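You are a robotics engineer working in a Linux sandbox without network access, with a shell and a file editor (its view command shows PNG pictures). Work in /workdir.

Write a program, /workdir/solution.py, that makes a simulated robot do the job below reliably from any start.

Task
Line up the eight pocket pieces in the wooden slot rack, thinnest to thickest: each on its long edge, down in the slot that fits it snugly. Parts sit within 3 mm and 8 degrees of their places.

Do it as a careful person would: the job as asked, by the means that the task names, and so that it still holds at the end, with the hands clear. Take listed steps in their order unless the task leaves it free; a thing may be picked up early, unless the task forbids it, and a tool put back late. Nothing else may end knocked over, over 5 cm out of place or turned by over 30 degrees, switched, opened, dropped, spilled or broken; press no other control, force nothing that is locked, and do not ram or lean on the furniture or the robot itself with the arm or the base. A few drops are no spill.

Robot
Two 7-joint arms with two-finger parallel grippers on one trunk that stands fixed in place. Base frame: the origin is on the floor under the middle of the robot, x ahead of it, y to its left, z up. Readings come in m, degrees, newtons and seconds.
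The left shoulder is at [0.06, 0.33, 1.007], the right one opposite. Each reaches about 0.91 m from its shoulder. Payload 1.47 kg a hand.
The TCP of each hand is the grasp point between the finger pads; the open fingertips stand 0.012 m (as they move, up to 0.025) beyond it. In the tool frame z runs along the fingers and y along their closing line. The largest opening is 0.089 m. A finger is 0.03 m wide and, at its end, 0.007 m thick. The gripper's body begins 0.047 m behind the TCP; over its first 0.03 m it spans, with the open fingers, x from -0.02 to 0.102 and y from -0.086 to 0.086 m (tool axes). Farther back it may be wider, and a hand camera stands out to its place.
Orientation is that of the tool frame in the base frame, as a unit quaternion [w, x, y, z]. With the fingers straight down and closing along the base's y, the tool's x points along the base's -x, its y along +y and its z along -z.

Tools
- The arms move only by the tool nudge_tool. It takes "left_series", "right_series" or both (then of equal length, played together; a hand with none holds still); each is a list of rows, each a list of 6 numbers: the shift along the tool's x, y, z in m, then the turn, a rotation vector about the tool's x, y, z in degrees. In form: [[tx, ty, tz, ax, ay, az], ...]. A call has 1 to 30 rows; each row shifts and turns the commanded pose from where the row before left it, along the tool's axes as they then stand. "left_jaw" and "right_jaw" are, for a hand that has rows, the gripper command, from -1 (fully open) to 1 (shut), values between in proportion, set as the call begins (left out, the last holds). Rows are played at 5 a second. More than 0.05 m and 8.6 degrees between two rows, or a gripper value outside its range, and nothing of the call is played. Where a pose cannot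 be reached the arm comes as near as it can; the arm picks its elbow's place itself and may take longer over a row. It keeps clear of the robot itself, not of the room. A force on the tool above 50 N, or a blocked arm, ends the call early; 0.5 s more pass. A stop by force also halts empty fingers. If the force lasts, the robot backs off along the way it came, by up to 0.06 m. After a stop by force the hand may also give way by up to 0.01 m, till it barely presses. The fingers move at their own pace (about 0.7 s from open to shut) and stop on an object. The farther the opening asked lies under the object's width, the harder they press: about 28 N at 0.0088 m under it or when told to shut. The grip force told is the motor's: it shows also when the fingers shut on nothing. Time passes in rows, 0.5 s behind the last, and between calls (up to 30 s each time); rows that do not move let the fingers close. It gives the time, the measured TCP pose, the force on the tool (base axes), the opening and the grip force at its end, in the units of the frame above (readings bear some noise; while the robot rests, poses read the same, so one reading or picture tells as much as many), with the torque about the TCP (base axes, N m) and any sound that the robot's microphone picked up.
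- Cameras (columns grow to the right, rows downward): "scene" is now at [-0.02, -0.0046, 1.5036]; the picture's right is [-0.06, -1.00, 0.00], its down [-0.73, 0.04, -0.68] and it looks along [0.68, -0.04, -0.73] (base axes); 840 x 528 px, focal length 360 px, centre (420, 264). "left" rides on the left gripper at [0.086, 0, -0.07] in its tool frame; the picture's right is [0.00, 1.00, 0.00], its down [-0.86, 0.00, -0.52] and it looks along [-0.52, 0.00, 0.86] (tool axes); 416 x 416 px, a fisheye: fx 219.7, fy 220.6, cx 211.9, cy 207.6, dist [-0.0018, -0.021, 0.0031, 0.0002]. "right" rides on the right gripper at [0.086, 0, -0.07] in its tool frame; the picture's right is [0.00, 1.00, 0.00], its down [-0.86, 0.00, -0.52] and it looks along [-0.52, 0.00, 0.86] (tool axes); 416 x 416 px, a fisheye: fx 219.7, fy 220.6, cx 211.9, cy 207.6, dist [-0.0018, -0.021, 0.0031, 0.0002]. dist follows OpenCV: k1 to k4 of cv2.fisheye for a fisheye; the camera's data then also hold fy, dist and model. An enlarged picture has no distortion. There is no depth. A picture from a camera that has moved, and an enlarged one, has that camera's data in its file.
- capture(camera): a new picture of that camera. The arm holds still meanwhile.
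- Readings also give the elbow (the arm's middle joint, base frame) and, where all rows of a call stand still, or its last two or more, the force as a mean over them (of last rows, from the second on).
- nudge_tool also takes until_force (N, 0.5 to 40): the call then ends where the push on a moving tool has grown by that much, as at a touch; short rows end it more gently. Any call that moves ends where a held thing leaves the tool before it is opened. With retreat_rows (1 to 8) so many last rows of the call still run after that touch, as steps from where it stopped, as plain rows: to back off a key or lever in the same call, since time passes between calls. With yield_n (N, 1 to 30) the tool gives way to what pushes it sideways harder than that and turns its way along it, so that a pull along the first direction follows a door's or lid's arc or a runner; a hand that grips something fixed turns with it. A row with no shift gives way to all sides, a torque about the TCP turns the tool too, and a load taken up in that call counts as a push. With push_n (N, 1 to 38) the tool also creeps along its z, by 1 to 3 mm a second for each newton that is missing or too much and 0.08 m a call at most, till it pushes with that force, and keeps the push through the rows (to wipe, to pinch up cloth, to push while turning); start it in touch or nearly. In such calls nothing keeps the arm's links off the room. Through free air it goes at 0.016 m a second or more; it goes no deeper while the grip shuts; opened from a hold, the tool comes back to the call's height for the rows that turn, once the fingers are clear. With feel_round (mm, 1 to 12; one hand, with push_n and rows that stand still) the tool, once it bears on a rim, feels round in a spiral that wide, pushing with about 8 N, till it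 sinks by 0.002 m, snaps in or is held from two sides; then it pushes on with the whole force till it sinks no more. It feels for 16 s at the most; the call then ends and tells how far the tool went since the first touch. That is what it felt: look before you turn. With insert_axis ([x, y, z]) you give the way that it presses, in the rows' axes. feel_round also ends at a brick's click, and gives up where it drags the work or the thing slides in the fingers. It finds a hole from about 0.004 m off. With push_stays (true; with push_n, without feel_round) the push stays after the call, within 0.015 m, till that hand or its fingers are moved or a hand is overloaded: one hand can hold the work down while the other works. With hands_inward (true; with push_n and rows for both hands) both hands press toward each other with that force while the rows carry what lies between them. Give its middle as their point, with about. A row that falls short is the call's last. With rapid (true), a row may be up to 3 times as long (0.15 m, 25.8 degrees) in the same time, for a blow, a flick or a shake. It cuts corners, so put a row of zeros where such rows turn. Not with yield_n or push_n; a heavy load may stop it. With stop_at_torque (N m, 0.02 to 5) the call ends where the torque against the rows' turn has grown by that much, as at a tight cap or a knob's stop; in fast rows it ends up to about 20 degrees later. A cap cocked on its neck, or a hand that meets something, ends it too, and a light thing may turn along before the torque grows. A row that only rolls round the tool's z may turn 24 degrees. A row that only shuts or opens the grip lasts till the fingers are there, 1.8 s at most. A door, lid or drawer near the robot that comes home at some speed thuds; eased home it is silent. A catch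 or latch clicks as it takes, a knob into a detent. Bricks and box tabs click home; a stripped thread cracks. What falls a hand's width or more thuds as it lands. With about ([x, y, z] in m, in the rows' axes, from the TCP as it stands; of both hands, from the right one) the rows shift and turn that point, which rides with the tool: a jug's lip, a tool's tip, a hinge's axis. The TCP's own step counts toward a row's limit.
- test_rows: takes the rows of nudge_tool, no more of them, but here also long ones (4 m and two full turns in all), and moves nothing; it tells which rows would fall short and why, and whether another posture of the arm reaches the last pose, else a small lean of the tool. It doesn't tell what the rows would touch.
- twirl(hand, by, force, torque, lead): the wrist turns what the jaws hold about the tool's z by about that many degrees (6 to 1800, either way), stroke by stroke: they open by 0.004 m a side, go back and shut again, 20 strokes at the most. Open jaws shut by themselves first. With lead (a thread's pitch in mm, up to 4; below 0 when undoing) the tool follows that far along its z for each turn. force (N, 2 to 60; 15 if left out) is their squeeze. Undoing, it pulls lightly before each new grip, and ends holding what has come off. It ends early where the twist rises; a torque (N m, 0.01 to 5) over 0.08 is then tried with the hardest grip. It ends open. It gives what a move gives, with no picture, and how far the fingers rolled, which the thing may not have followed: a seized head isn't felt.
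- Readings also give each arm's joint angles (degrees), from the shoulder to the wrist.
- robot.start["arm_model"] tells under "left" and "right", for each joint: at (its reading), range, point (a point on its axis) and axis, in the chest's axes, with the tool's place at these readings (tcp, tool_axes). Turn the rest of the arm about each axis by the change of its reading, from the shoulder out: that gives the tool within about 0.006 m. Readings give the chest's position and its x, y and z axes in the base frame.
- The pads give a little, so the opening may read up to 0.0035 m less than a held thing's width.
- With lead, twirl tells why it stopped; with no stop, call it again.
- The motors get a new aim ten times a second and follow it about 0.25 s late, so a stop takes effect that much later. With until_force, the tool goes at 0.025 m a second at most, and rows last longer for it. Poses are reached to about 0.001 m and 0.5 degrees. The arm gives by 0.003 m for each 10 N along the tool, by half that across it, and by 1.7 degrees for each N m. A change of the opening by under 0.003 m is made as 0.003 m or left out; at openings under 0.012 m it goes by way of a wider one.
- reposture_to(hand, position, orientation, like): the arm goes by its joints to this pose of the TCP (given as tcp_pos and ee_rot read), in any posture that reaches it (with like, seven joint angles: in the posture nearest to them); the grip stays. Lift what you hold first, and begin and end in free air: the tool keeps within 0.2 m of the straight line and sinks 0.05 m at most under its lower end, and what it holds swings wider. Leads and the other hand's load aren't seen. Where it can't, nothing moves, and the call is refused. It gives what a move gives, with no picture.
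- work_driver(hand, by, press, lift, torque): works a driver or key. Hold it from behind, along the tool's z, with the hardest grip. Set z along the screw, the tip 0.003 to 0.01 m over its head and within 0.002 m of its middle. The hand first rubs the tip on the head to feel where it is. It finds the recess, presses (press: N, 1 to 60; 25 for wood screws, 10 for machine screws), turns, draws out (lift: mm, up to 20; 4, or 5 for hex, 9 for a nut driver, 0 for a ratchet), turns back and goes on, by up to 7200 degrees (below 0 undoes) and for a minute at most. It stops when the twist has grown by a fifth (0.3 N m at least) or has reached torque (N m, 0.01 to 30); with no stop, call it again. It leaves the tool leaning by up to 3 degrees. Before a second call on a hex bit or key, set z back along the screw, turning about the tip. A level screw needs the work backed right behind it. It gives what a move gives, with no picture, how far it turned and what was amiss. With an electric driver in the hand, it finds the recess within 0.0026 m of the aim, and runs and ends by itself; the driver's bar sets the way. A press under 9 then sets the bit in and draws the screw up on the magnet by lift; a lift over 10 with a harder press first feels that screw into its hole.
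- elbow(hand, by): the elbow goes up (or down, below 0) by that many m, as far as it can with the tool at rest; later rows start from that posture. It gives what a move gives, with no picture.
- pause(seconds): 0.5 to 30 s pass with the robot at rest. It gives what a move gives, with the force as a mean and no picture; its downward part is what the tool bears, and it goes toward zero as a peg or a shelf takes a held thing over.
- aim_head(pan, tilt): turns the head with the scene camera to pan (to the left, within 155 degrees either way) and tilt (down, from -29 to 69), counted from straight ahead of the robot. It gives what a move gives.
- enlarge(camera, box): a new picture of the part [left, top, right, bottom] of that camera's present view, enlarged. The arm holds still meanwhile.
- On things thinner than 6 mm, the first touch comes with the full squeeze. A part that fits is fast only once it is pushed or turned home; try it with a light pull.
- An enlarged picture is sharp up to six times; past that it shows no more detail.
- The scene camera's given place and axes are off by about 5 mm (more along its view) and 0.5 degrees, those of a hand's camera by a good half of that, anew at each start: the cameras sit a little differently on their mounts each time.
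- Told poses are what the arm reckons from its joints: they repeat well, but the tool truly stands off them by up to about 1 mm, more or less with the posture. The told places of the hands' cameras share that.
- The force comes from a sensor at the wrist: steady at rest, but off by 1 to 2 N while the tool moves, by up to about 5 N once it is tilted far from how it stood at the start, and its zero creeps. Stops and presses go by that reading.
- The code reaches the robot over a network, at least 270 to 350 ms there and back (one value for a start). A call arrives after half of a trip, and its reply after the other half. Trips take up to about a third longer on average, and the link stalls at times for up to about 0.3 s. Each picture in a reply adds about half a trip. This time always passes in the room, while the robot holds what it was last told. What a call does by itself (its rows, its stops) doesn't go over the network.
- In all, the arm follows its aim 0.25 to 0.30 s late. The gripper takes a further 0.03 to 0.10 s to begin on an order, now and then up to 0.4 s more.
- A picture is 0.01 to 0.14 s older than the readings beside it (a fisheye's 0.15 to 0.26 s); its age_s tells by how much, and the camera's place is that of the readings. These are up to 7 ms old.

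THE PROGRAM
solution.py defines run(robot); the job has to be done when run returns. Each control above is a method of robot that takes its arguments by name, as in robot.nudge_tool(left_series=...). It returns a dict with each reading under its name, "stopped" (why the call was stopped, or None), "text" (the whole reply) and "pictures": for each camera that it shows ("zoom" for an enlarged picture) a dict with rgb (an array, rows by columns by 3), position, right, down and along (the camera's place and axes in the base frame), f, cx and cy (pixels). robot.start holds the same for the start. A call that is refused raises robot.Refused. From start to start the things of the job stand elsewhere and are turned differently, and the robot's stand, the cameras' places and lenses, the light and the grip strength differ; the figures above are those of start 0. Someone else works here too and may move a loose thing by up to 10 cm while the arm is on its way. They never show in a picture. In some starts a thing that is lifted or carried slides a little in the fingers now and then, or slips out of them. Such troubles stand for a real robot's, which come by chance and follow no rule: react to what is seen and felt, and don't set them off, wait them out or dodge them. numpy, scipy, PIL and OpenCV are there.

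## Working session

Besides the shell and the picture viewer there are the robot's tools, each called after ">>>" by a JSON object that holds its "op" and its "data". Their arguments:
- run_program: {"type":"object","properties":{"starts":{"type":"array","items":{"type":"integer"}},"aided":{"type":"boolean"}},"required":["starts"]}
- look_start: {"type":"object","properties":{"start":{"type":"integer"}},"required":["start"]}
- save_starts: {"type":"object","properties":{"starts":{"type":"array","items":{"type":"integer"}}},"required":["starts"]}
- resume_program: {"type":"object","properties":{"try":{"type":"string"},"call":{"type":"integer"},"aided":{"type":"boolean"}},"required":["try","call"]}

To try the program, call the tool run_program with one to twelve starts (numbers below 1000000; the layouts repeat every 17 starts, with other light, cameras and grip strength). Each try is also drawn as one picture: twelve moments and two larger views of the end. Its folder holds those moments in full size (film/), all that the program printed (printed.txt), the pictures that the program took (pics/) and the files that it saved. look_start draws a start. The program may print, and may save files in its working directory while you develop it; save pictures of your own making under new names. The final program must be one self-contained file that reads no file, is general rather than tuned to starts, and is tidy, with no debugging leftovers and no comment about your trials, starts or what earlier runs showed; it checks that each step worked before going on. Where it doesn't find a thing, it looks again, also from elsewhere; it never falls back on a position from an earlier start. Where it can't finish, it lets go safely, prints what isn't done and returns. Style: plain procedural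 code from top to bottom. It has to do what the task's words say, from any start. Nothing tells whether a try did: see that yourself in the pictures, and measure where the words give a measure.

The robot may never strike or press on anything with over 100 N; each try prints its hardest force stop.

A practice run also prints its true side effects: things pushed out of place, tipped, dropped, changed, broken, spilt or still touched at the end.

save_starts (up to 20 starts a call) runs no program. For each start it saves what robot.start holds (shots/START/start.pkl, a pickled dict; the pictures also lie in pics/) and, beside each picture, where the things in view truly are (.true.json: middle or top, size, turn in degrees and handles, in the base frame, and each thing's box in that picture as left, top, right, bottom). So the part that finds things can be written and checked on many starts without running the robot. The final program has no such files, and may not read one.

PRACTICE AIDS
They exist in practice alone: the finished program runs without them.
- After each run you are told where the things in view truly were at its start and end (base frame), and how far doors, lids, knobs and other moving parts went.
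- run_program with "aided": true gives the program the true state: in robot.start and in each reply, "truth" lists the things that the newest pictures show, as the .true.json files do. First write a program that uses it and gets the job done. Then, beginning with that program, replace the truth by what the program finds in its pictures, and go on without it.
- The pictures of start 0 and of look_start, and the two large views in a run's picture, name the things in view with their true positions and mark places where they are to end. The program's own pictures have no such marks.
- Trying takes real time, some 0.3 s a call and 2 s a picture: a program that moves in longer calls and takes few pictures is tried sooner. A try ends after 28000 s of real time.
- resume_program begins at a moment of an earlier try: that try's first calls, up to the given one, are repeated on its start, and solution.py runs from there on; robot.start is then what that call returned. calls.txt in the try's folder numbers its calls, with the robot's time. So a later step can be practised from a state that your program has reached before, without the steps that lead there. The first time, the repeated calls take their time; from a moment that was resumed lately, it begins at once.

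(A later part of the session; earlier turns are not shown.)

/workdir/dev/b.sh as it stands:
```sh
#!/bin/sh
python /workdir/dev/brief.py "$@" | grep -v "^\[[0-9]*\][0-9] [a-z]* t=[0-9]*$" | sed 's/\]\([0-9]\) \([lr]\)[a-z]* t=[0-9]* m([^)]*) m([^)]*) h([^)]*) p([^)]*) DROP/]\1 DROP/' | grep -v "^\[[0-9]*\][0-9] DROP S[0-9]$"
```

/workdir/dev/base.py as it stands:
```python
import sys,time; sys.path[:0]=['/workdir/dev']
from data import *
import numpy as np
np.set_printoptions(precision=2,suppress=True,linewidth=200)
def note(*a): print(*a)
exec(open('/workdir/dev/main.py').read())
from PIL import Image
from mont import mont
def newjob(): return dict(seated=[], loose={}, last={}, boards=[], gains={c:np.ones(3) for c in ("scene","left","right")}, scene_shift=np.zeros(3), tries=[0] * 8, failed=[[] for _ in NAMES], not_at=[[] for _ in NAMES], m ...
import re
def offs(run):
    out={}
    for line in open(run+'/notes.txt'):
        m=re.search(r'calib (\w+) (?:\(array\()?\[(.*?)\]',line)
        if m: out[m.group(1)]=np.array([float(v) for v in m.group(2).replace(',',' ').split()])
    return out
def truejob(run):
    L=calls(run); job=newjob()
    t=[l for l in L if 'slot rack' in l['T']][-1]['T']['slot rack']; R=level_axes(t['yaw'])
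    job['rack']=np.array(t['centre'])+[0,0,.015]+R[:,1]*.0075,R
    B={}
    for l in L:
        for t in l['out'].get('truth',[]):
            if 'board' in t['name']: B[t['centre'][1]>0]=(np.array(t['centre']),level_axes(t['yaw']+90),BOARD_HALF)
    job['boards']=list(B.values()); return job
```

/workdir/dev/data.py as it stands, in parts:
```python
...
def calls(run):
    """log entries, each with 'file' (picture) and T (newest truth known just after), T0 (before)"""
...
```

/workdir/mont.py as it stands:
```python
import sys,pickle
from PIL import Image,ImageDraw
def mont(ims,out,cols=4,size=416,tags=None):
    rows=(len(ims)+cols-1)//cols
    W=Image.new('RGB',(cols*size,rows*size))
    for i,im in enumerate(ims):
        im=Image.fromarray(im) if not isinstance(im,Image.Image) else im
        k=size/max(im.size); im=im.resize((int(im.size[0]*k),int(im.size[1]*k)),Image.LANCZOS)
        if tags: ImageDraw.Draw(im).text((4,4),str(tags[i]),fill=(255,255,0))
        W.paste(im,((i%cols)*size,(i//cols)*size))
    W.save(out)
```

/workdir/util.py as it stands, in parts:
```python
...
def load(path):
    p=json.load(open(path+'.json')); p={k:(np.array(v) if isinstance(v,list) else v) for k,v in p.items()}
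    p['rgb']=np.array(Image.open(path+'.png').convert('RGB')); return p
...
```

>>> {"op": "run_program", "data": {"starts": [142,143,144,145,146,147,148,149,150,151,152,153]}}

```text
start 142: the program ran to its end; ended at 440 s after 218 calls; force stops 0; side effects: none; picture: runs/029_start142/film.png
truly, at the start (base frame, m): slot rack middle [0.659, 0.087, 0.775], turned -89.0 degrees; bottle opener middle [0.546, -0.286, 0.781], turned -90.0 degrees; key finder middle [0.654, 0.43, 0.783], turned -103.0 degrees; keyring light middle [0.648, -0.21, 0.781], turned 74.0 degrees; pocket loupe middle [0.554, 0.352, 0.783], turned -87.0 degrees; pocket compass middle [0.565, 0.441, 0.784], turned 87.0 degrees; pill case middle [0.635, -0.299, 0.782], turned -107.0 degrees; pocket tape measure middle [0.559, -0.197, 0.785], turned -95.0 degrees; pocket level middle [0.643, 0.341, 0.781], turned -101.0 degrees; line-up parts board middle [0.597, -0.248, 0.764], turned -98.0 degrees
truly, at the end (base frame, m): slot rack middle [0.659, 0.087, 0.775], turned -89.0 degrees; bottle opener middle [0.665, 0.227, 0.791], turned -89.0 degrees; key finder middle [0.666, 0.195, 0.793], turned -89.0 degrees; keyring light middle [0.666, 0.16, 0.791], turned 91.0 degrees; pocket loupe middle [0.667, 0.122, 0.793], turned -89.0 degrees; pocket compass middle [0.668, 0.083, 0.794], turned 91.0 degrees; pill case middle [0.669, 0.043, 0.792], turned -89.0 degrees; pocket tape measure middle [0.669, 0.0, 0.795], turned -89.0 degrees; pocket level middle [0.671, -0.045, 0.791], turned -89.0 degrees; line-up parts board middle [0.604, 0.391, 0.764], turned -97.0 degrees
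truly, parts that move: carabiner gate turns from 0 (shut) to 32 (open) degrees: -0 at the start, -0 to -0 on the way, -0 at the end; lifting lever turns from 0 (shut) to 38 (open) degrees: -0 at the start, -0 to -0 on the way, -0 at the end; gauge plunger slides from 0 (shut) to 30 (open) mm: -0 at the start, -0 to -0 on the way, -0 at the end; tare key slides from 0 (shut) to 2 (open) mm: -0 at the start, -0 to -0 on the way, -0 at the end; scale power key slides from 0 (shut) to 2 (open) mm: -0 at the start, -0 to -0 on the way, -0 at the end; orange pen thumb slider slides from 0 (shut) to 8 (open) mm: 0 at the start, 0 to 0 on the way, 0 at the end; white pen thumb slider slides from 0 (shut) to 8 (open) mm: 0 at the start, 0 to 0 on the way, 0 at the end
All eight pieces stand in their slots.

start 143: the program ran to its end; ended at 386 s after 193 calls; force stops 0; side effects: none; picture: runs/029_start143/film.png
truly, at the start (base frame, m): slot rack middle [0.584, -0.007, 0.778], turned 107.0 degrees; bottle opener middle [0.559, -0.411, 0.781], turned -87.0 degrees; key finder middle [0.668, 0.31, 0.783], turned -94.0 degrees; keyring light middle [0.657, -0.329, 0.781], turned 77.0 degrees; pocket loupe middle [0.581, 0.217, 0.783], turned -78.0 degrees; pocket compass middle [0.578, 0.307, 0.784], turned 96.0 degrees; pill case middle [0.649, -0.419, 0.782], turned -104.0 degrees; pocket tape measure middle [0.568, -0.321, 0.785], turned -92.0 degrees; pocket level middle [0.671, 0.22, 0.781], turned -92.0 degrees; line-up parts board middle [0.625, 0.264, 0.764], turned -88.0 degrees
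truly, at the end (base frame, m): slot rack middle [0.584, -0.009, 0.778], turned 107.0 degrees; bottle opener middle [0.616, -0.145, 0.791], turned -73.0 degrees; key finder middle [0.608, -0.114, 0.794], turned -73.0 degrees; keyring light middle [0.597, -0.08, 0.793], turned 107.0 degrees; pocket loupe middle [0.586, -0.045, 0.795], turned -73.0 degrees; pocket compass middle [0.575, -0.008, 0.797], turned 107.0 degrees; pill case middle [0.564, 0.033, 0.796], turned -73.0 degrees; pocket tape measure middle [0.551, 0.073, 0.799], turned -73.0 degrees; pocket level middle [0.538, 0.116, 0.797], turned -73.0 degrees; line-up parts board middle [0.608, -0.37, 0.764], turned -95.0 degrees; capsule cap middle [0.77, -0.497, 0.802], turned -90.0 degrees
truly, parts that move: carabiner gate turns from 0 (shut) to 32 (open) degrees: -0 at the start, -0 to -0 on the way, -0 at the end; lifting lever turns from 0 (shut) to 38 (open) degrees: -0 at the start, -0 to -0 on the way, -0 at the end; tare key slides from 0 (shut) to 2 (open) mm: -0 at the start, -0 to -0 on the way, -0 at the end; scale power key slides from 0 (shut) to 2 (open) mm: -0 at the start, -0 to -0 on the way, -0 at the end; gauge plunger slides from 0 (shut) to 30 (open) mm: -0 at the start, -0 to -0 on the way, -0 at the end
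All eight pieces stand in their slots.

start 144: the program ran to its end; ended at 667 s after 301 calls; force stops 0; side effects: none; picture: runs/029_start144/film.png
truly, at the start (base frame, m): slot rack middle [0.651, -0.044, 0.775], turned -63.0 degrees; bottle opener middle [0.607, -0.42, 0.781], turned -81.0 degrees; key finder middle [0.711, 0.309, 0.783], turned -103.0 degrees; keyring light middle [0.694, -0.327, 0.781], turned 83.0 degrees; pocket loupe middle [0.611, 0.23, 0.783], turned -87.0 degrees; pocket compass middle [0.621, 0.32, 0.784], turned 87.0 degrees; pill case middle [0.697, -0.417, 0.782], turned -98.0 degrees; pocket tape measure middle [0.605, -0.33, 0.785], turned -86.0 degrees; pocket level middle [0.7, 0.22, 0.781], turned -101.0 degrees; line-up parts board middle [0.651, -0.374, 0.764], turned -89.0 degrees
truly, at the end (base frame, m): slot rack middle [0.65, -0.044, 0.775], turned -62.0 degrees; bottle opener middle [0.593, 0.085, 0.791], turned -62.0 degrees; key finder middle [0.607, 0.055, 0.793], turned 118.0 degrees; keyring light middle [0.624, 0.024, 0.791], turned 118.0 degrees; pocket loupe middle [0.64, -0.01, 0.793], turned -62.0 degrees; pocket compass middle [0.66, -0.043, 0.794], turned 118.0 degrees; pill case middle [0.679, -0.079, 0.792], turned -62.0 degrees; pocket tape measure middle [0.698, -0.117, 0.795], turned -62.0 degrees; pocket level middle [0.719, -0.158, 0.791], turned -63.0 degrees; line-up parts board middle [0.651, -0.374, 0.764], turned -89.0 degrees
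truly, parts that move: lifting lever turns from 0 (shut) to 38 (open) degrees: -0 at the start, -0 to -0 on the way, -0 at the end; carabiner gate turns from 0 (shut) to 32 (open) degrees: -0 at the start, -0 to -0 on the way, -0 at the end; tare key slides from 0 (shut) to 2 (open) mm: -0 at the start, -0 to -0 on the way, -0 at the end; caliper slider slides from 0 (shut) to 150 (open) mm: -0 at the start, -0 to -0 on the way, -0 at the end; fob light button slides from 0 (shut) to 2 (open) mm: -0 at the start, -0 to -0 on the way, -0 at the end; orange pen thumb slider slides from 0 (shut) to 8 (open) mm: 0 at the start, 0 to 0 on the way, 0 at the end
All eight pieces stand in their slots.

start 145: the program ran to its end; ended at 2041 s after 947 calls; force stops 0; side effects: none; picture: runs/029_start145/film.png
truly, at the start (base frame, m): slot rack middle [0.58, -0.032, 0.778], turned -103.0 degrees; bottle opener middle [0.549, -0.391, 0.781], turned -81.0 degrees; key finder middle [0.643, 0.286, 0.783], turned -95.0 degrees; keyring light middle [0.637, -0.3, 0.781], turned 83.0 degrees; pocket loupe middle [0.555, 0.194, 0.783], turned -79.0 degrees; pocket compass middle [0.553, 0.284, 0.784], turned 95.0 degrees; pill case middle [0.639, -0.39, 0.782], turned -98.0 degrees; pocket tape measure middle [0.547, -0.301, 0.785], turned -86.0 degrees; pocket level middle [0.645, 0.196, 0.781], turned -93.0 degrees; line-up parts board middle [0.599, 0.24, 0.764], turned -89.0 degrees; line-up parts board middle [0.593, -0.345, 0.764], turned -89.0 degrees
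truly, at the end (base frame, m): slot rack middle [0.574, -0.034, 0.778], turned -100.0 degrees; bottle opener middle [0.606, 0.102, 0.796], turned -100.0 degrees; key finder middle [0.6, 0.07, 0.797], turned -100.0 degrees; keyring light middle [0.594, 0.035, 0.795], turned 80.0 degrees; pocket loupe middle [0.588, -0.001, 0.796], turned -100.0 degrees; pocket compass middle [0.581, -0.04, 0.797], turned 80.0 degrees; pill case middle [0.573, -0.08, 0.795], turned -101.0 degrees; pocket tape measure middle [0.567, -0.122, 0.796], turned -101.0 degrees; pocket level middle [0.559, -0.167, 0.792], turned -100.0 degrees; line-up parts board middle [0.593, -0.345, 0.764], turned -89.0 degrees; capsule cap middle [0.77, -0.497, 0.802], turned -90.0 degrees
truly, parts that move: carabiner gate turns from 0 (shut) to 32 (open) degrees: -0 at the start, -0 to -0 on the way, -0 at the end; lifting lever turns from 0 (shut) to 38 (open) degrees: -0 at the start, -0 to -0 on the way, -0 at the end; tare key slides from 0 (shut) to 2 (open) mm: -0 at the start, -0 to -0 on the way, -0 at the end; scale power key slides from 0 (shut) to 2 (open) mm: -0 at the start, -0 to -0 on the way, -0 at the end; gauge plunger slides from 0 (shut) to 30 (open) mm: -0 at the start, -0 to -0 on the way, -0 at the end; orange pen thumb slider slides from 0 (shut) to 8 (open) mm: 0 at the start, 0 to 0 on the way, 0 at the end
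Not in its slot: bottle opener, key finder

start 146: the program ran to its end; ended at 362 s after 194 calls; force stops 0; side effects: none; picture: runs/029_start146/film.png
truly, at the start (base frame, m): slot rack middle [0.567, -0.06, 0.775], turned -78.0 degrees; bottle opener middle [0.517, -0.423, 0.781], turned -71.0 degrees; key finder middle [0.618, 0.324, 0.783], turned -97.0 degrees; keyring light middle [0.589, -0.318, 0.781], turned 93.0 degrees; pocket loupe middle [0.526, 0.236, 0.783], turned -81.0 degrees; pocket compass middle [0.528, 0.326, 0.784], turned 93.0 degrees; pill case middle [0.606, -0.406, 0.782], turned -88.0 degrees; pocket tape measure middle [0.501, -0.334, 0.785], turned -76.0 degrees; pocket level middle [0.616, 0.234, 0.781], turned -95.0 degrees; line-up parts board middle [0.572, 0.28, 0.764], turned -91.0 degrees; pocket scale middle [0.772, 0.348, 0.769], turned -93.0 degrees; line-up parts board middle [0.553, -0.37, 0.764], turned -79.0 degrees; check weight middle [0.795, 0.44, 0.772], turned -90.0 degrees; steel setting block middle [0.808, 0.515, 0.765], turned -78.0 degrees
truly, at the end (base frame, m): slot rack middle [0.567, -0.06, 0.775], turned -78.0 degrees; bottle opener middle [0.547, 0.079, 0.791], turned -78.0 degrees; key finder middle [0.554, 0.046, 0.793], turned -78.0 degrees; keyring light middle [0.561, 0.012, 0.791], turned 102.0 degrees; pocket loupe middle [0.568, -0.025, 0.793], turned -78.0 degrees; pocket compass middle [0.576, -0.063, 0.794], turned 102.0 degrees; pill case middle [0.585, -0.102, 0.792], turned -78.0 degrees; pocket tape measure middle [0.594, -0.144, 0.795], turned -78.0 degrees; pocket level middle [0.602, -0.19, 0.791], turned -78.0 degrees; line-up parts board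 middle [0.553, -0.37, 0.764], turned -79.0 degrees; capsule cap middle [0.72, -0.497, 0.802], turned -90.0 degrees; pill capsule middle [0.72, -0.497, 0.782], turned -90.0 degrees; yellow fob light middle [0.717, -0.539, 0.768], turned -29.0 degrees; fob light button middle [0.726, -0.544, 0.773], slid to -0.0 (shut 0.0, open 0.002); digital caliper middle [0.732, 0.591, 0.763], turned -88.0 degrees; caliper slider middle [0.739, 0.665, 0.767], slid to -0.0 (shut 0.0, open 0.15)
truly, parts that move: caliper slider slides from 0 (shut) to 150 (open) mm: -0 at the start, -0 to -0 on the way, -0 at the end; fob light button slides from 0 (shut) to 2 (open) mm: -0 at the start, -0 to -0 on the way, -0 at the end; carabiner gate turns from 0 (shut) to 32 (open) degrees: -0 at the start, -0 to -0 on the way, -0 at the end; lifting lever turns from 0 (shut) to 38 (open) degrees: -0 at the start, -0 to -0 on the way, -0 at the end; tare key slides from 0 (shut) to 2 (open) mm: -0 at the start, -0 to -0 on the way, -0 at the end; scale power key slides from 0 (shut) to 2 (open) mm: -0 at the start, -0 to -0 on the way, -0 at the end
All eight pieces stand in their slots.

start 147: the program ran to its end; ended at 496 s after 238 calls; force stops 0; side effects: none; picture: runs/029_start147/film.png
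truly, at the start (base frame, m): slot rack middle [0.591, -0.063, 0.775], turned 94.0 degrees; bottle opener middle [0.561, -0.407, 0.781], turned -76.0 degrees; key finder middle [0.659, 0.329, 0.783], turned -92.0 degrees; keyring light middle [0.641, -0.308, 0.781], turned 88.0 degrees; pocket loupe middle [0.575, 0.234, 0.783], turned -76.0 degrees; pocket compass middle [0.569, 0.324, 0.784], turned 98.0 degrees; pill case middle [0.651, -0.398, 0.782], turned -93.0 degrees; pocket tape measure middle [0.552, -0.318, 0.785], turned -81.0 degrees; pocket level middle [0.665, 0.24, 0.781], turned -90.0 degrees; line-up parts board middle [0.617, 0.282, 0.764], turned -86.0 degrees
truly, at the end (base frame, m): slot rack middle [0.591, -0.063, 0.775], turned 94.0 degrees; bottle opener middle [0.593, -0.204, 0.791], turned -86.0 degrees; key finder middle [0.591, -0.17, 0.793], turned -86.0 degrees; keyring light middle [0.588, -0.135, 0.791], turned 94.0 degrees; pocket loupe middle [0.585, -0.099, 0.793], turned -86.0 degrees; pocket compass middle [0.582, -0.06, 0.794], turned 94.0 degrees; pill case middle [0.581, -0.018, 0.792], turned -86.0 degrees; pocket tape measure middle [0.578, 0.025, 0.795], turned -86.0 degrees; pocket level middle [0.575, 0.069, 0.791], turned -86.0 degrees; line-up parts board middle [0.601, -0.358, 0.764], turned -84.0 degrees; capsule cap middle [0.77, -0.497, 0.802], turned -90.0 degrees
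truly, parts that move: carabiner gate turns from 0 (shut) to 32 (open) degrees: -0 at the start, -0 to -0 on the way, -0 at the end; lifting lever turns from 0 (shut) to 38 (open) degrees: -0 at the start, -0 to -0 on the way, -0 at the end; scale power key slides from 0 (shut) to 2 (open) mm: -0 at the start, -0 to -0 on the way, -0 at the end; tare key slides from 0 (shut) to 2 (open) mm: -0 at the start, -0 to -0 on the way, -0 at the end; orange pen thumb slider slides from 0 (shut) to 8 (open) mm: 0 at the start, 0 to 0 on the way, 0 at the end
All eight pieces stand in their slots.

start 148: the program ran to its end; ended at 372 s after 193 calls; force stops 0; side effects: none; picture: runs/029_start148/film.png
truly, at the start (base frame, m): slot rack middle [0.609, 0.01, 0.775], turned -86.0 degrees; bottle opener middle [0.548, -0.333, 0.781], turned -82.0 degrees; key finder middle [0.643, 0.377, 0.783], turned -99.0 degrees; keyring light middle [0.637, -0.242, 0.781], turned 82.0 degrees; pocket loupe middle [0.549, 0.292, 0.783], turned -83.0 degrees; pocket compass middle [0.553, 0.382, 0.784], turned 91.0 degrees; pill case middle [0.638, -0.332, 0.782], turned -99.0 degrees; pocket tape measure middle [0.547, -0.243, 0.785], turned -87.0 degrees; pocket level middle [0.639, 0.287, 0.781], turned -97.0 degrees; line-up parts board middle [0.596, 0.335, 0.764], turned -93.0 degrees; line-up parts board middle [0.593, -0.287, 0.764], turned -90.0 degrees
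truly, at the end (base frame, m): slot rack middle [0.609, 0.01, 0.775], turned -86.0 degrees; bottle opener middle [0.609, 0.151, 0.791], turned -86.0 degrees; key finder middle [0.611, 0.118, 0.793], turned -86.0 degrees; keyring light middle [0.613, 0.083, 0.791], turned 94.0 degrees; pocket loupe middle [0.616, 0.045, 0.793], turned -86.0 degrees; pocket compass middle [0.619, 0.007, 0.794], turned 94.0 degrees; pill case middle [0.621, -0.034, 0.792], turned -86.0 degrees; pocket tape measure middle [0.623, -0.077, 0.795], turned -86.0 degrees; pocket level middle [0.627, -0.122, 0.791], turned -86.0 degrees; line-up parts board middle [0.596, 0.335, 0.764], turned -93.0 degrees; line-up parts board middle [0.593, -0.287, 0.764], turned -90.0 degrees
truly, parts that move: carabiner gate turns from 0 (shut) to 32 (open) degrees: -0 at the start, -0 to -0 on the way, -0 at the end; lifting lever turns from 0 (shut) to 38 (open) degrees: -0 at the start, -0 to -0 on the way, -0 at the end; gauge plunger slides from 0 (shut) to 30 (open) mm: -0 at the start, -0 to -0 on the way, -0 at the end; tare key slides from 0 (shut) to 2 (open) mm: -0 at the start, -0 to -0 on the way, -0 at the end; scale power key slides from 0 (shut) to 2 (open) mm: -0 at the start, -0 to -0 on the way, -0 at the end
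All eight pieces stand in their slots.

start 149: the program ran to its end; ended at 690 s after 311 calls; force stops 0; side effects: none; picture: runs/029_start149/film.png
truly, at the start (base frame, m): slot rack middle [0.727, -0.048, 0.775], turned -100.0 degrees; bottle opener middle [0.657, -0.42, 0.781], turned -75.0 degrees; key finder middle [0.74, 0.306, 0.783], turned -100.0 degrees; keyring light middle [0.736, -0.32, 0.781], turned 89.0 degrees; pocket loupe middle [0.643, 0.223, 0.783], turned -84.0 degrees; pocket compass middle [0.65, 0.312, 0.784], turned 90.0 degrees; pill case middle [0.746, -0.41, 0.782], turned -92.0 degrees; pocket tape measure middle [0.646, -0.331, 0.785], turned -80.0 degrees; pocket level middle [0.733, 0.216, 0.781], turned -98.0 degrees; line-up parts board middle [0.692, 0.264, 0.764], turned -94.0 degrees; line-up parts board middle [0.696, -0.37, 0.764], turned -83.0 degrees
truly, at the end (base frame, m): slot rack middle [0.727, -0.048, 0.775], turned -100.0 degrees; bottle opener middle [0.761, 0.088, 0.791], turned -100.0 degrees; key finder middle [0.755, 0.056, 0.793], turned -101.0 degrees; keyring light middle [0.749, 0.021, 0.791], turned 80.0 degrees; pocket loupe middle [0.742, -0.015, 0.793], turned -101.0 degrees; pocket compass middle [0.734, -0.053, 0.794], turned 80.0 degrees; pill case middle [0.727, -0.093, 0.792], turned -100.0 degrees; pocket tape measure middle [0.719, -0.136, 0.795], turned -100.0 degrees; pocket level middle [0.71, -0.18, 0.791], turned -101.0 degrees
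truly, parts that move: carabiner gate turns from 0 (shut) to 32 (open) degrees: -0 at the start, -0 to -0 on the way, -0 at the end; lifting lever turns from 0 (shut) to 38 (open) degrees: -0 at the start, -0 to -0 on the way, -0 at the end; tare key slides from 0 (shut) to 2 (open) mm: -0 at the start, -0 to -0 on the way, -0 at the end; scale power key slides from 0 (shut) to 2 (open) mm: -0 at the start, -0 to -0 on the way, -0 at the end; orange pen thumb slider slides from 0 (shut) to 8 (open) mm: 0 at the start, 0 to 0 on the way, 0 at the end; fob light button slides from 0 (shut) to 2 (open) mm: -0 at the start, -0 to -0 on the way, -0 at the end
All eight pieces stand in their slots.

start 150: the program ran to its end; ended at 385 s after 194 calls; force stops 0; side effects: none; picture: runs/029_start150/film.png
truly, at the start (base frame, m): slot rack middle [0.623, 0.092, 0.775], turned -93.0 degrees; bottle opener middle [0.576, -0.29, 0.781], turned -80.0 degrees; key finder middle [0.655, 0.465, 0.783], turned -102.0 degrees; keyring light middle [0.662, -0.196, 0.781], turned 84.0 degrees; pocket loupe middle [0.556, 0.384, 0.783], turned -86.0 degrees; pocket compass middle [0.565, 0.474, 0.784], turned 88.0 degrees; pill case middle [0.666, -0.286, 0.782], turned -97.0 degrees; pocket tape measure middle [0.573, -0.2, 0.785], turned -85.0 degrees; pocket level middle [0.646, 0.375, 0.781], turned -100.0 degrees; line-up parts board middle [0.606, 0.424, 0.764], turned -96.0 degrees; line-up parts board middle [0.619, -0.243, 0.764], turned -88.0 degrees
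truly, at the end (base frame, m): slot rack middle [0.623, 0.092, 0.775], turned -93.0 degrees; bottle opener middle [0.638, 0.231, 0.791], turned -93.0 degrees; key finder middle [0.637, 0.198, 0.793], turned -93.0 degrees; keyring light middle [0.635, 0.164, 0.791], turned 87.0 degrees; pocket loupe middle [0.634, 0.126, 0.793], turned -93.0 degrees; pocket compass middle [0.632, 0.087, 0.794], turned 87.0 degrees; pill case middle [0.628, 0.047, 0.792], turned -93.0 degrees; pocket tape measure middle [0.627, 0.004, 0.795], turned -93.0 degrees; pocket level middle [0.625, -0.042, 0.791], turned -93.0 degrees; line-up parts board middle [0.606, 0.424, 0.764], turned -96.0 degrees
truly, parts that move: carabiner gate turns from 0 (shut) to 32 (open) degrees: -0 at the start, -0 to -0 on the way, -0 at the end; lifting lever turns from 0 (shut) to 38 (open) degrees: -0 at the start, -0 to -0 on the way, -0 at the end; tare key slides from 0 (shut) to 2 (open) mm: -0 at the start, -0 to -0 on the way, -0 at the end; scale power key slides from 0 (shut) to 2 (open) mm: -0 at the start, -0 to -0 on the way, -0 at the end
All eight pieces stand in their slots.

start 151: the program ran to its end; ended at 494 s after 241 calls; force stops 0; side effects: none; picture: runs/029_start151/film.png
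truly, at the start (base frame, m): slot rack middle [0.739, 0.042, 0.775], turned -86.0 degrees; bottle opener middle [0.638, -0.327, 0.781], turned -81.0 degrees; key finder middle [0.744, 0.402, 0.783], turned -86.0 degrees; keyring light middle [0.726, -0.236, 0.781], turned 83.0 degrees; pocket loupe middle [0.671, 0.297, 0.783], turned -70.0 degrees; pocket compass middle [0.655, 0.386, 0.784], turned 104.0 degrees; pill case middle [0.728, -0.325, 0.782], turned -98.0 degrees; pocket tape measure middle [0.636, -0.237, 0.785], turned -86.0 degrees; pocket level middle [0.76, 0.313, 0.781], turned -84.0 degrees
truly, at the end (base frame, m): slot rack middle [0.739, 0.042, 0.775], turned -86.0 degrees; bottle opener middle [0.737, 0.182, 0.791], turned -86.0 degrees; key finder middle [0.74, 0.149, 0.793], turned -86.0 degrees; keyring light middle [0.742, 0.114, 0.791], turned 94.0 degrees; pocket loupe middle [0.745, 0.077, 0.793], turned -86.0 degrees; pocket compass middle [0.748, 0.038, 0.794], turned 94.0 degrees; pill case middle [0.751, -0.002, 0.792], turned -86.0 degrees; pocket tape measure middle [0.754, -0.045, 0.795], turned -86.0 degrees; pocket level middle [0.756, -0.09, 0.791], turned -86.0 degrees
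truly, parts that move: carabiner gate turns from 0 (shut) to 32 (open) degrees: -0 at the start, -0 to -0 on the way, -0 at the end; lifting lever turns from 0 (shut) to 38 (open) degrees: -0 at the start, -0 to -0 on the way, -0 at the end; gauge plunger slides from 0 (shut) to 30 (open) mm: -0 at the start, -0 to -0 on the way, -0 at the end; tare key slides from 0 (shut) to 2 (open) mm: -0 at the start, -0 to -0 on the way, -0 at the end; scale power key slides from 0 (shut) to 2 (open) mm: -0 at the start, -0 to -0 on the way, -0 at the end; orange pen thumb slider slides from 0 (shut) to 8 (open) mm: 0 at the start, 0 to 0 on the way, 0 at the end
All eight pieces stand in their slots.

start 152: the program ran to its end; ended at 375 s after 194 calls; force stops 0; side effects: none; picture: runs/029_start152/film.png
truly, at the start (base frame, m): slot rack middle [0.694, -0.071, 0.778], turned 74.0 degrees; bottle opener middle [0.662, -0.385, 0.781], turned -81.0 degrees; key finder middle [0.735, 0.357, 0.783], turned -93.0 degrees; keyring light middle [0.75, -0.293, 0.781], turned 83.0 degrees; pocket loupe middle [0.651, 0.262, 0.783], turned -77.0 degrees; pocket compass middle [0.646, 0.352, 0.784], turned 97.0 degrees; pill case middle [0.752, -0.383, 0.782], turned -98.0 degrees; pocket tape measure middle [0.66, -0.295, 0.785], turned -86.0 degrees; pocket level middle [0.741, 0.267, 0.781], turned -91.0 degrees; line-up parts board middle [0.693, 0.309, 0.764], turned -87.0 degrees
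truly, at the end (base frame, m): slot rack middle [0.694, -0.071, 0.778], turned 75.0 degrees; bottle opener middle [0.649, -0.203, 0.796], turned -106.0 degrees; key finder middle [0.659, -0.172, 0.798], turned -105.0 degrees; keyring light middle [0.667, -0.137, 0.796], turned 75.0 degrees; pocket loupe middle [0.678, -0.103, 0.796], turned -105.0 degrees; pocket compass middle [0.688, -0.065, 0.797], turned 75.0 degrees; pill case middle [0.698, -0.024, 0.795], turned -105.0 degrees; pocket tape measure middle [0.711, 0.017, 0.796], turned -105.0 degrees; pocket level middle [0.722, 0.059, 0.792], turned -105.0 degrees
truly, parts that move: carabiner gate turns from 0 (shut) to 32 (open) degrees: -0 at the start, -0 to -0 on the way, -0 at the end; tare key slides from 0 (shut) to 2 (open) mm: -0 at the start, -0 to -0 on the way, -0 at the end; scale power key slides from 0 (shut) to 2 (open) mm: -0 at the start, -0 to -0 on the way, -0 at the end; orange pen thumb slider slides from 0 (shut) to 8 (open) mm: 0 at the start, 0 to 0 on the way, 0 at the end; lifting lever turns from 0 (shut) to 38 (open) degrees: -0 at the start, -0 to -0 on the way, -0 at the end
All eight pieces stand in their slots.

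start 153: the program ran to its end; ended at 1716 s after 775 calls; force stops 0; side effects: none; picture: runs/029_start153/film.png
truly, at the start (base frame, m): slot rack middle [0.663, 0.053, 0.778], turned -81.0 degrees; bottle opener middle [0.646, -0.308, 0.781], turned -83.0 degrees; key finder middle [0.749, 0.365, 0.783], turned -94.0 degrees; keyring light middle [0.738, -0.221, 0.781], turned 81.0 degrees; pocket loupe middle [0.661, 0.272, 0.783], turned -78.0 degrees; pocket compass middle [0.659, 0.362, 0.784], turned 96.0 degrees; pill case middle [0.736, -0.311, 0.782], turned -100.0 degrees; pocket tape measure middle [0.648, -0.218, 0.785], turned -88.0 degrees; pocket level middle [0.751, 0.275, 0.781], turned -92.0 degrees; line-up parts board middle [0.705, 0.319, 0.764], turned -88.0 degrees
truly, at the end (base frame, m): slot rack middle [0.662, 0.051, 0.778], turned -82.0 degrees; bottle opener middle [0.652, 0.19, 0.796], turned -82.0 degrees; key finder middle [0.657, 0.157, 0.798], turned -82.0 degrees; keyring light middle [0.661, 0.122, 0.796], turned 98.0 degrees; pocket loupe middle [0.666, 0.086, 0.797], turned -82.0 degrees; pocket compass middle [0.67, 0.047, 0.797], turned 98.0 degrees; pill case middle [0.677, 0.006, 0.795], turned -82.0 degrees; pocket tape measure middle [0.682, -0.035, 0.796], turned -82.0 degrees; pocket level middle [0.688, -0.08, 0.792], turned -82.0 degrees
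truly, parts that move: carabiner gate turns from 0 (shut) to 32 (open) degrees: -0 at the start, -0 to -0 on the way, -0 at the end; lifting lever turns from 0 (shut) to 38 (open) degrees: -0 at the start, -0 to -0 on the way, -0 at the end; gauge plunger slides from 0 (shut) to 30 (open) mm: -0 at the start, -0 to -0 on the way, -0 at the end; tare key slides from 0 (shut) to 2 (open) mm: -0 at the start, -0 to -0 on the way, -0 at the end; scale power key slides from 0 (shut) to 2 (open) mm: -0 at the start, -0 to -0 on the way, -0 at the end; orange pen thumb slider slides from 0 (shut) to 8 (open) mm: 0 at the start, 0 to 0 on the way, 0 at the end
Not in its slot: pocket tape measure
```

```bash
cd /workdir && grep -E "touch|seated\? [01] |PIECE|pick" runs/029_start145/notes.txt | cut -c1-130 | sed -n 1,75p; echo; grep -E "touch 6|seated\? 6|PIECE 6|pick 6" runs/029_start153/notes.txt | cut -c1-130 | head -40
```

```text
[19] PIECE 7 left t=50
[26]   pick 7 True -0.6 0.022 [0.2, 0.0, 0.8]
[36]   touch 7 20 -0.2 True
[38]   touch 7 20 -0.2 True
[39] PIECE 4 left t=91
[46]   pick 4 True -0.5 0.016 [0.5, -0.2, 0.1]
[59]   touch 4 20 -0.2 True
[61]   touch 4 20 0.0 True
[62] PIECE 3 left t=134
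[69]   pick 3 True -0.1 0.014 [0.3, 0.1, 0.3]
[79]   touch 3 20 0.1 True
[81]   touch 3 20 0.4 True
[82] PIECE 1 left t=170
[89]   pick 1 True -0.6 0.0099 [0.4, 0.1, 0.5]
[98]   seated? 1 0.98 0.94 1.9 [-0.11 -0.67  0.01] [-2.26  0.54  0.17]
[100]   touch 1 20 -1.3 True
[102]   touch 1 20 0.5 True
[108] PIECE 0 left t=213
[115]   pick 0 True 0.6 0.0099 [0.1, -0.8, 2.7]
[122] PIECE 1 left t=251
[124]   seated? 1 0.98 0.93 2.7 [-0.31  0.42 -0.  ] [-0.1   0.33 -0.51]
[127]   pick 1 True 0.4 0.0099 [1.2, 1.4, 2.7]
[131]   touch 1 20 -0.7 True
[133]   touch 1 20 0.9 True
[141]   pick 1 True 0.7 0.0099 [0.5, 1.8, 2.9]
[149]   seated? 1 1.00 0.94 2.1 [ 0.16 -0.6   0.01] [-0.29  0.1  -0.03]
[151]   touch 1 20 -1.6 True
[153]   touch 1 20 0.6 True
[159] PIECE 1 left t=328
[161]   seated? 1 1.00 0.94 2.4 [-0.51 -0.38  0.  ] [-0.4   0.18  0.06]
[164]   pick 1 True 0.8 0.0099 [0.5, -0.1, 0.3]
[168]   touch 1 20 -1.3 True
[170]   touch 1 20 0.7 True
[178]   pick 1 True 0.6 0.0099 [0.7, 1.7, 2.9]
[186]   seated? 1 1.00 0.94 2.1 [ 0.46 -0.3   0.  ] [-0.26  0.09 -0.1 ]
[188]   touch 1 20 -1.5 True
[190]   touch 1 20 0.2 True
[204] PIECE 0 right t=423
[211]   pick 0 True 0.4 0.008 [0.1, -0.3, 0.1]
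[220]   seated? 0 0.98 0.88 0.3 [ 1.4  -0.33  0.  ] [-2.56 -0.02  0.15]
[222]   touch 0 20 -2.7 True
[224]   touch 0 20 -0.5 True
[230] PIECE 2 right t=482
[237]   pick 2 True -0.3 0.012 [-0.3, -0.8, 0.4]
[247]   touch 2 20 -1.8 True
[249]   touch 2 20 0.2 True
[257] PIECE 2 left t=554
[265]   pick 2 True 2.3 0.012 [0.0, 0.2, 0.4]
[269]   touch 2 20 0.4 True
[271]   touch 2 20 2.3 True
[279]   pick 2 True 2.0 0.012 [1.0, 0.8, 3.9]
[291]   touch 2 20 2.0 True
[293]   touch 2 20 2.9 True
[294] PIECE 5 right t=624
[303]   pick 5 True -0.3 0.0181 [-0.2, -0.7, 0.8]
[314]   touch 5 20 0.3 True
[316]   touch 5 20 0.2 True
[317] PIECE 6 right t=668
[324]   pick 6 True 0.5 0.02 [0.3, -0.7, 0.1]
[336]   touch 6 20 -0.1 True
[338]   touch 6 20 -0.2 True
[339] PIECE 0 left t=706
[350]   pick 0 True -0.7 0.0104 [0.6, 0.4, 0.8]
[357] PIECE 0 left t=739
[369]   pick 0 True 3.7 0.008 [-0.1, 2.3, 0.6]
[377]   seated? 0 0.97 0.78 2.2 [-0.29 -0.19  0.  ] [ 0.8   0.35 -0.22]
[379]   touch 0 20 0.5 True
[381]   touch 0 20 3.4 True
[387] PIECE 0 left t=804
[399]   pick 0 True 3.5 0.008 [0.6, 1.8, 0.4]
[407]   seated? 0 0.96 0.78 1.3 [-0.78 -0.31  0.  ] [ 0.88 -0.    0.01]
[409]   touch 0 20 0.4 True
[411]   touch 0 20 3.7 True
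[417] PIECE 0 left t=863
[428]   pick 0 True 3.0 0.008 [1.6, 0.5, 3.5]

[192] PIECE 6 right t=393
[199]   pick 6 True 0.2 0.0202 [-0.3, 0.5, -0.1]
[212]   seated? 6 0.85 0.83 6.5 [-1.86 -3.15  0.  ] [0.63 0.24 0.07]
[217] PIECE 6 right t=436
[219]   seated? 6 0.80 0.88 4.9 [-0.43 -4.68  0.01] [-0.94  0.03  0.41]
[226]   pick 6 True -0.7 0.0202 [-0.3, 0.4, -0.2]
[257] PIECE 6 right t=535
[264]   pick 6 True 0.2 0.0202 [-0.5, -0.3, -0.4]
[275]   seated? 6 0.85 0.84 6.6 [-1.8  -1.95  0.  ] [ 0.65  0.28 -0.15]
[280] PIECE 6 right t=584
[282]   seated? 6 0.85 0.85 6.3 [-1.77 -1.8   0.  ] [0.38 0.27 0.01]
[289]   pick 6 True -0.0 0.0202 [-0.2, 0.3, -0.7]
[325] PIECE 6 right t=690
[336]   pick 6 True 0.5 0.0202 [0.2, -0.5, -0.7]
[344]   seated? 6 0.85 0.85 6.1 [-2.08 -1.15  0.  ] [0.41 0.27 0.35]
[349] PIECE 6 right t=739
[351]   seated? 6 0.85 0.82 6.3 [-2.3  -0.52  0.  ] [0.78 0.29 0.05]
[358]   pick 6 True -0.5 0.0202 [0.2, -0.3, -0.6]
[384] PIECE 6 right t=808
[391]   pick 6 True -0.9 0.0202 [-0.2, 0.2, -0.5]
[399]   seated? 6 0.85 0.85 6.2 [-1.39 -0.9   0.  ] [0.2  0.23 0.14]
[404] PIECE 6 right t=853
[406]   seated? 6 0.85 0.86 6.3 [-1.57 -1.13  0.  ] [-0.01  0.2   0.2 ]
[413]   pick 6 True -0.1 0.0202 [-0.5, 0.3, -0.4]
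[446] PIECE 6 right t=934
[453]   pick 6 True -0.2 0.0202 [-0.6, 0.7, -0.5]
[461]   seated? 6 0.85 0.84 6.2 [-1.84 -0.9   0.  ] [ 0.16  0.22 -0.01]
[466] PIECE 6 right t=974
[468]   seated? 6 0.85 0.85 6.1 [-1.97 -1.12  0.  ] [ 0.22  0.24 -0.16]
[475]   pick 6 True 0.2 0.0205 [-0.7, 0.7, -0.5]
[505] PIECE 6 right t=1082
[512]   pick 6 True -0.9 0.0202 [-0.8, 0.2, -0.5]
[525]   seated? 6 0.85 0.84 6.4 [-1.89 -1.01  0.  ] [0.71 0.24 0.2 ]
[530] PIECE 6 right t=1136
[532]   seated? 6 0.85 0.85 6.3 [-1.96 -0.98  0.  ] [0.42 0.28 0.29]
[539]   pick 6 True -0.8 0.0202 [-0.8, 0.7, -0.6]
[574] PIECE 6 right t=1230
[581]   pick 6 True -0.2 0.0202 [-0.2, 0.6, -0.2]
[591]   seated? 6 0.85 0.84 6.4 [-1.65 -0.85  0.  ] [ 0.29  0.23 -0.15]
[596] PIECE 6 right t=1274
```

```bash
cd /workdir && for s in 142 143 144 146 147 148 149 150 151 152 153; do echo -n "$s: "; grep " touch " runs/029_start$s/notes.txt | awk '{printf "%s/%s:%s ", $3,$4,$5}' | cut -c1-330; echo; done; sh dev/b.sh 029_start144 029_start147 029_start149 029_start151 029_start142| cut -c1-260
```

```text
142: 7/20:-0.6 7/20:-0.6 4/20:-0.0 4/20:0.1 3/20:-0.1 3/20:-0.1 1/20:0.3 1/20:0.1 0/40:-0.5 0/20:-0.7 0/20:-0.6 2/40:-1.3 2/40:-1.1 5/20:-1.0 5/20:-1.0 6/20:-1.2 6/20:-1.3 

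143: 1/20:-0.4 1/20:-0.6 3/20:-0.1 3/20:-0.5 4/20:-0.1 4/20:-0.3 7/20:0.7 7/20:0.9 6/20:0.8 6/20:0.5 5/20:0.5 5/20:0.3 2/20:-0.1 2/20:-0.1 0/20:-0.7 0/20:-0.9 

144: 4/30:-0.2 4/20:-0.4 3/20:-0.5 3/20:-0.5 0/20:-2.5 0/20:-2.5 2/20:-2.4 2/20:-2.4 5/20:-2.6 5/20:-2.5 6/20:-2.4 6/20:-2.4 7/20:-2.6 7/20:-2.4 1/20:-2.8 1/20:-2.5 

146: 7/40:-1.9 7/40:-1.9 4/20:-0.2 4/20:-0.4 3/20:-0.5 3/20:-0.6 1/20:-1.0 1/20:-0.9 0/20:-0.7 0/20:-0.7 2/20:-1.3 2/20:-1.4 5/20:-1.4 5/20:-1.4 6/20:-1.9 6/20:-1.8 

147: 1/30:-0.4 1/20:-0.9 1/20:-0.6 6/20:0.1 6/20:0.2 5/20:-0.5 5/20:-0.5 2/20:0.0 2/20:0.1 0/20:-0.6 0/20:-0.9 3/20:-0.3 3/20:-0.4 4/20:-1.0 4/20:-0.9 7/20:-1.0 7/20:-1.0 

148: 7/30:0.4 7/20:0.3 4/20:-0.1 4/20:0.0 3/20:0.3 3/20:0.1 1/20:0.1 1/20:0.2 0/30:-0.9 0/20:-0.5 2/20:-1.1 2/20:-0.7 5/20:-0.5 5/20:-0.5 6/20:-0.9 6/20:-1.0 

149: 7/40:-2.0 7/20:-1.3 7/20:-1.2 0/40:-0.8 0/30:-1.5 0/20:-1.4 4/40:-1.3 4/30:-1.0 3/30:-1.6 3/30:-1.5 1/30:-1.3 1/20:-1.4 5/20:-1.0 5/20:-1.0 6/20:-1.6 6/20:-1.5 2/30:-1.7 2/20:-1.6 

150: 7/20:-0.2 7/20:-0.2 4/20:0.0 4/20:-0.2 3/20:0.2 3/20:0.2 1/20:0.2 1/20:-0.1 0/40:-1.3 0/40:-1.2 2/40:-1.3 2/30:-1.1 5/20:-0.6 5/20:-0.6 6/20:-1.0 6/20:-1.0 

151: 7/40:-1.0 7/30:-0.2 7/20:-0.2 2/40:0.1 2/40:0.1 5/30:0.4 5/30:0.1 6/30:-0.3 6/20:-0.5 4/30:-0.5 4/20:-0.4 3/30:-0.8 3/20:-0.7 1/20:-0.5 1/20:-0.5 0/20:-0.7 0/20:-0.7 

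152: 1/40:-0.1 1/30:-0.4 3/30:-0.1 3/20:-0.2 4/30:-0.4 4/20:-0.3 7/20:-1.1 7/20:-1.2 6/30:0.0 6/30:-0.3 5/20:0.0 5/20:0.1 2/20:0.9 2/20:0.5 0/20:1.4 0/20:1.1 

153: 7/40:0.0 7/30:-0.0 4/20:0.6 4/20:0.7 3/20:0.7 3/20:0.6 1/20:1.1 1/20:0.7 0/20:1.8 0/20:1.7 2/30:1.3 2/30:1.4 5/20:1.7 5/20:1.5 

== 029_start144
S1 shift [ 5.49 -6.94 -0. ]
[40]3 left t=89 m(0.97,0.16 611,230,783 u3) m(0.98,0.15 612,231,783 u3) h(-0.12 l10 w14 3) p(T 0.9 14.0) d[ 0.03 -0.37 9.84] d[ 0.31 -0.06 9.84] F[-1.87 0.96 9.64]T/O d[-1.73 1. 9.84] d[-0.17 -1.44 9.67] d[-0.15 -0.32 9.57] F[-1.45 -0.43 9.27]T/O d[-1.5 -0.52 
[95]1 left t=235 m(1.00,0.88 712,310,783 u167) m(1.00,0.93 711,310,783 u167) h(-0.24 l0 w10 -13) p(T -0.7 10.1) NA left [ 64.71 141.13 -0.05]LEFT S2
[132]2 right t=315 m(0.98,0.84 694,-329,782 u173) m(0.99,0.84 695,-328,782 u173) h(-0.29 l0 w12 -7) p(T 0.7 12.0) rack0.64 d[-0.09 0.82 0.78]
[152]5 right t=352 m(0.94,0.64 696,-419,782 u172) m(0.98,0.65 697,-418,782 u172) h(-0.38 l0 w18 -8) p(T 0.1 0.0) S4
[207]7 left t=459 m(0.87,0.40 701,220,782 u170) m(0.95,0.41 701,220,782 u169) h(1.83 l0 w22 -11) p(T -0.2 22.1) spot 1.4 [580. -90. 760.] 29.9 S6
[246]1 left t=546 m(1.00,0.94 676,271,773 f11) m(1.00,0.94 675,271,773 f11) h(0.13 l0 w58 -79) p(T -2.9 58.0) pass 0.058 0.0101 [1.6 spot 0.1 [ 580. -150. 760.] 0.0 S7
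[274]1 right t=609 m(0.68,0.68 580,-150,775 u-0) m(0.67,0.66 580,-150,775 u-0) h(-0.05 l10 w10 -0) p(T -0.4 10.1) d[0.81 0.38 3.33] S8
== 029_start147
S1 shift [ 3.26 -5.11 -0. ]
[19]1 left t=51 m(1.00,0.94 660,329,783 u-2) m(1.00,0.97 660,329,783 u-2) h(-0.02 l30 w10 -2) p(T 0.4 10.1) NA left [-0.1 0.29 0.06]LEFT S1
[32]6 right t=74 m(1.00,0.78 550,-319,785 u9) m(0.99,0.92 550,-319,785 u9) h(-0.27 l0 w20 9) p(T 0.6 20.0) NA right [-0.26 -0.13 -0.02]LEFT S1
[45]1 left t=108 m(1.00,0.94 658,330,783 u-2) m(1.00,0.97 658,329,783 u-2) h(1.68 l30 w10 -2) p(T 0.9 10.1) d[-0.11 -0.36 1.43] NA left [-0.39 -2.66 2.99] NA left [ 0.21 2.64 -3.51] ABOVE1
[213]7 left t=451 m(0.86,0.50 665,240,782 u-0) m(0.99,0.50 665,240,782 u-1) h(-0.23 l0 w22 -1) p(T 0.2 22.0) d[ 1.23 -0.32 -0.01] S8
== 029_start149
S1 shift [ -1.21 -10.99 -0. ]
[19]7 left t=48 m(0.86,0.51 733,215,782 u172) m(0.99,0.83 733,216,782 u172) h(0.23 l40 w22 -8) p(T 1.0 22.0) d[0.3 0.24 0.22] NA left [ 0.3 -1.03 5.94] NA left [-0.1 1.37 -5.66] S1
[57]0 right t=134 m(0.87,0.74 657,-420,781 u15) m(1.00,0.85 657,-420,781 u15) h(0.05 l40 w8 15) p(T -0.4 8.0) d[ 0.03 0.53 -0.56] NA right [-1.41 4.89 3.32] NA right [ 0.99 -4.31 -3.68] S1
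[157]2 right t=338 m(0.98,0.78 736,-320,782 u-1) m(1.00,0.87 736,-320,782 u-1) h(0.09 l40 w12 -1) p(T -0.8 12.0) NA right [ 17.45 -232. 0.03]LEFT S5
[194]6 right t=429 m(1.00,0.80 647,-330,785 u10) m(0.47,-0.00 632,-318,785 u97) m(0.40,0.03 630,-359,785 u97) S6
[205]6 right t=445 m(1.00,0.79 659,-396,785 u-0) m(1.00,0.96 659,-395,785 u-0) h(-0.29 l10 w20 -0) p(T -0.3 20.0) NA right [ -15.87 -131.71 0.44]LEFT S6
[241]2 right t=526 m(0.81,0.62 728,-245,774 u171) m(1.00,0.99 729,-245,766 f170) h(2.56 l40 w58 80) p(T 0.4 58.0) spot 0.1 [ 670. -340. 768.] 0.0 S7
[259]2 right t=562 m(0.88,0.46 674,-343,782 u90) m(1.00,0.90 671,-341,774 f90) h(-0.34 l0 w58 -0) p(T -3.1 58.0) pass 0.058 0.012 [-0.3 spot 0.1 [640. 30. 760.] 0.0 S7
[285]2 left t=631 NA left [3.99 0.77 3.09] m(0.94,0.50 643,29,774 u1) m(1.00,0.72 642,29,774 u0) h(0.17 l20 w12 0) p(T 0.3 12.0) d[ 1.07 0.36 -0.63] S8
== 029_start151
S1 shift [-6.27 3.43 -0. ]
[19]7 left t=51 m(0.88,0.57 759,312,782 u6) m(0.98,0.87 759,313,782 u6) h(0.12 l40 w22 6) p(T 0.5 22.1) d[ 0.35 -1.04 12.27] d[ 0.36 -0.94 12.37] F[1.33 1.41 0.17] NA left [ 0.13 -1.58 4.49] NA left [ 0.43 2.22 -4.21] S1
[197]0 right t=396 m(0.88,0.69 637,-326,781 u9) m(0.94,0.77 637,-326,781 u8) h(1.72 l0 w8 8) p(T 0.6 7.9) spot 0.2 [ 630. -120. 760.] 0.0 S7
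[216]0 left t=435 m(0.86,0.60 630,-120,773 u-0) m(0.82,0.68 630,-121,773 u-0) h(0.32 l20 w8 -0) p(T 0.2 7.9) d[ 0.72 -0.02 2.45] S8
== 029_start142
S1 NA left [-2. -0.2 4. ] shift [ 6.02 -1.79 -0. ]
[41]4 left t=92 NA left [ 0.09 0.61 -4.13] m(0.94,0.46 563,442,784 u-2) m(1.00,0.60 563,442,784 u-3) h(-0.43 l0 w16 -3) p(T -0.5 15.9) d[ 0.82 -0.21 0.5 ]
[62]3 left t=132 m(0.65,0.18 546,355,783 u8) m(1.00,0.25 553,352,783 u3) h(-0.34 l0 w14 3) p(T 0.6 14.1) d[-0.1 -0.16 0.26]
[108]0 right t=215 m(0.86,0.72 546,-286,781 u-0) m(0.89,0.87 545,-285,781 u-0) h(0.12 l40 w8 -0) p(T -0.0 8.1) d[ 1.22 -0.94 0.81] NA right [-3.53 3.92 2.69] NA right [ 1.27 -3.88 -2.71] S4
[192]6 right t=394 m(1.00,0.83 559,-197,785 u175) m(0.98,0.83 559,-197,785 u175) h(-0.07 l10 w20 -5) p(T -0.8 20.0) d[ 0.23 -0.95 -0.39] S8
```

```bash
cd /workdir/dev && cat > t32.py <<'E'
exec(open('/workdir/dev/base.py').read())
import sys
ims=[]
for w in sys.argv[1:]:
    run,n=w.split(':'); L=calls('/workdir/runs/'+run); f=L[int(n)-1].get('file'); print(f)
    ims.append(np.array(Image.open(f+'.png').convert('RGB')))
Image.fromarray(np.hstack(ims)).save('v.png')
E
grep -n -A22 "^\[192\]" ../runs/029_start153/notes.txt | cut -c1-200; ls ../runs/029_start153/pics | wc -l; python - <<'E'
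import pickle
L=pickle.load(open('/workdir/runs/029_start153/log.pkl','rb')); print(sum(l['call'] in('capture','enlarge') for l in L))
E
```

```text
124:[192] PIECE 6 right t=393
125-[194]   measure 6 1 0.95 0.56 0.9 [ 644.13 -216.87  785.  ] up 2
126-[196]   measure 6 2 0.85 0.91 8.3 [ 643.74 -218.4   785.  ] up 2
127-[196]   hold 6 ('-0.11', {'hand': 'right', 'lean': 10, 'width': np.float64(0.02), 'low': False, 'flat': np.False_, 'aside': 0, 'spare': 0.016}, '2')
128-[199]   pick 6 True 0.2 0.0202 [-0.3, 0.5, -0.1]
129-[202] fit_rack 0.75 [-0.53  4.66  0.01  0.01  0.  ] 3 3 8 16
130-[203]   mouth [0.11 0.77 1.14] [-0.    0.13 -0.1 ]
131-[204]   mouth [-0.4  -0.88 -0.97] [-0.01  0.01  0.02]
132-[205]   mouth [-0.18  0.6   0.53] [-0.01  0.01  0.02]
133-[207]   down [ 0.49  0.4  13.93] [-0.1, 0.6, -0.2]
134-[208]   down [ 1.04  0.72 13.83] [-0.3, 0.2, 0.2]
135-[209]    TEXT nudge_tool ['the right tool went since the first touch: [-0.0025, -0.0044, -0.0121]']
136-[209]   FEEL [-2.44 -3.73  1.83] stopped in row 1 (right hand): it sank and bears again, or is held from two sides; the commanded pose is now the measured one
137-[212]   seated? 6 0.85 0.83 6.5 [-1.86 -3.15  0.  ] [0.63 0.24 0.07]
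138-[217] boards [(0.91, array([0.7 , 0.32]), 2), (0.92, array([ 0.69, -0.27]), -2)]
139-[217] find_rack 1.01 [670.  52.] 278
140-[217]   seated? 7 0.93 0.81 0.7 [0.8  1.13 0.  ] [ 5.4  -0.57  0.94]
141-[217]   seated? 4 0.87 0.23 0.4 [ 1.61  1.   -0.  ] [ 1.98 -1.04  1.63]
142-[217]   seated? 3 0.96 0.14 0.3 [2.6  1.08 0.  ] [ 3.74 -0.74  0.49]
143-[217]   seated? 1 0.92 0.95 0.3 [ 5.38  1.69 -0.  ] [-1.55 -0.92  0.03]
144-[217]   seated? 0 0.97 0.83 0.4 [3.98 2.5  0.  ] [ 0.78 -1.43  0.94]
145-[217]   seated? 2 0.94 0.86 0.4 [2.93 1.2  0.  ] [-0.86 -1.13  0.43]
146-[217]   seated? 5 0.91 0.78 0.5 [2.07 1.57 0.  ] [ 4.88 -1.15  1.06]
404
199
```

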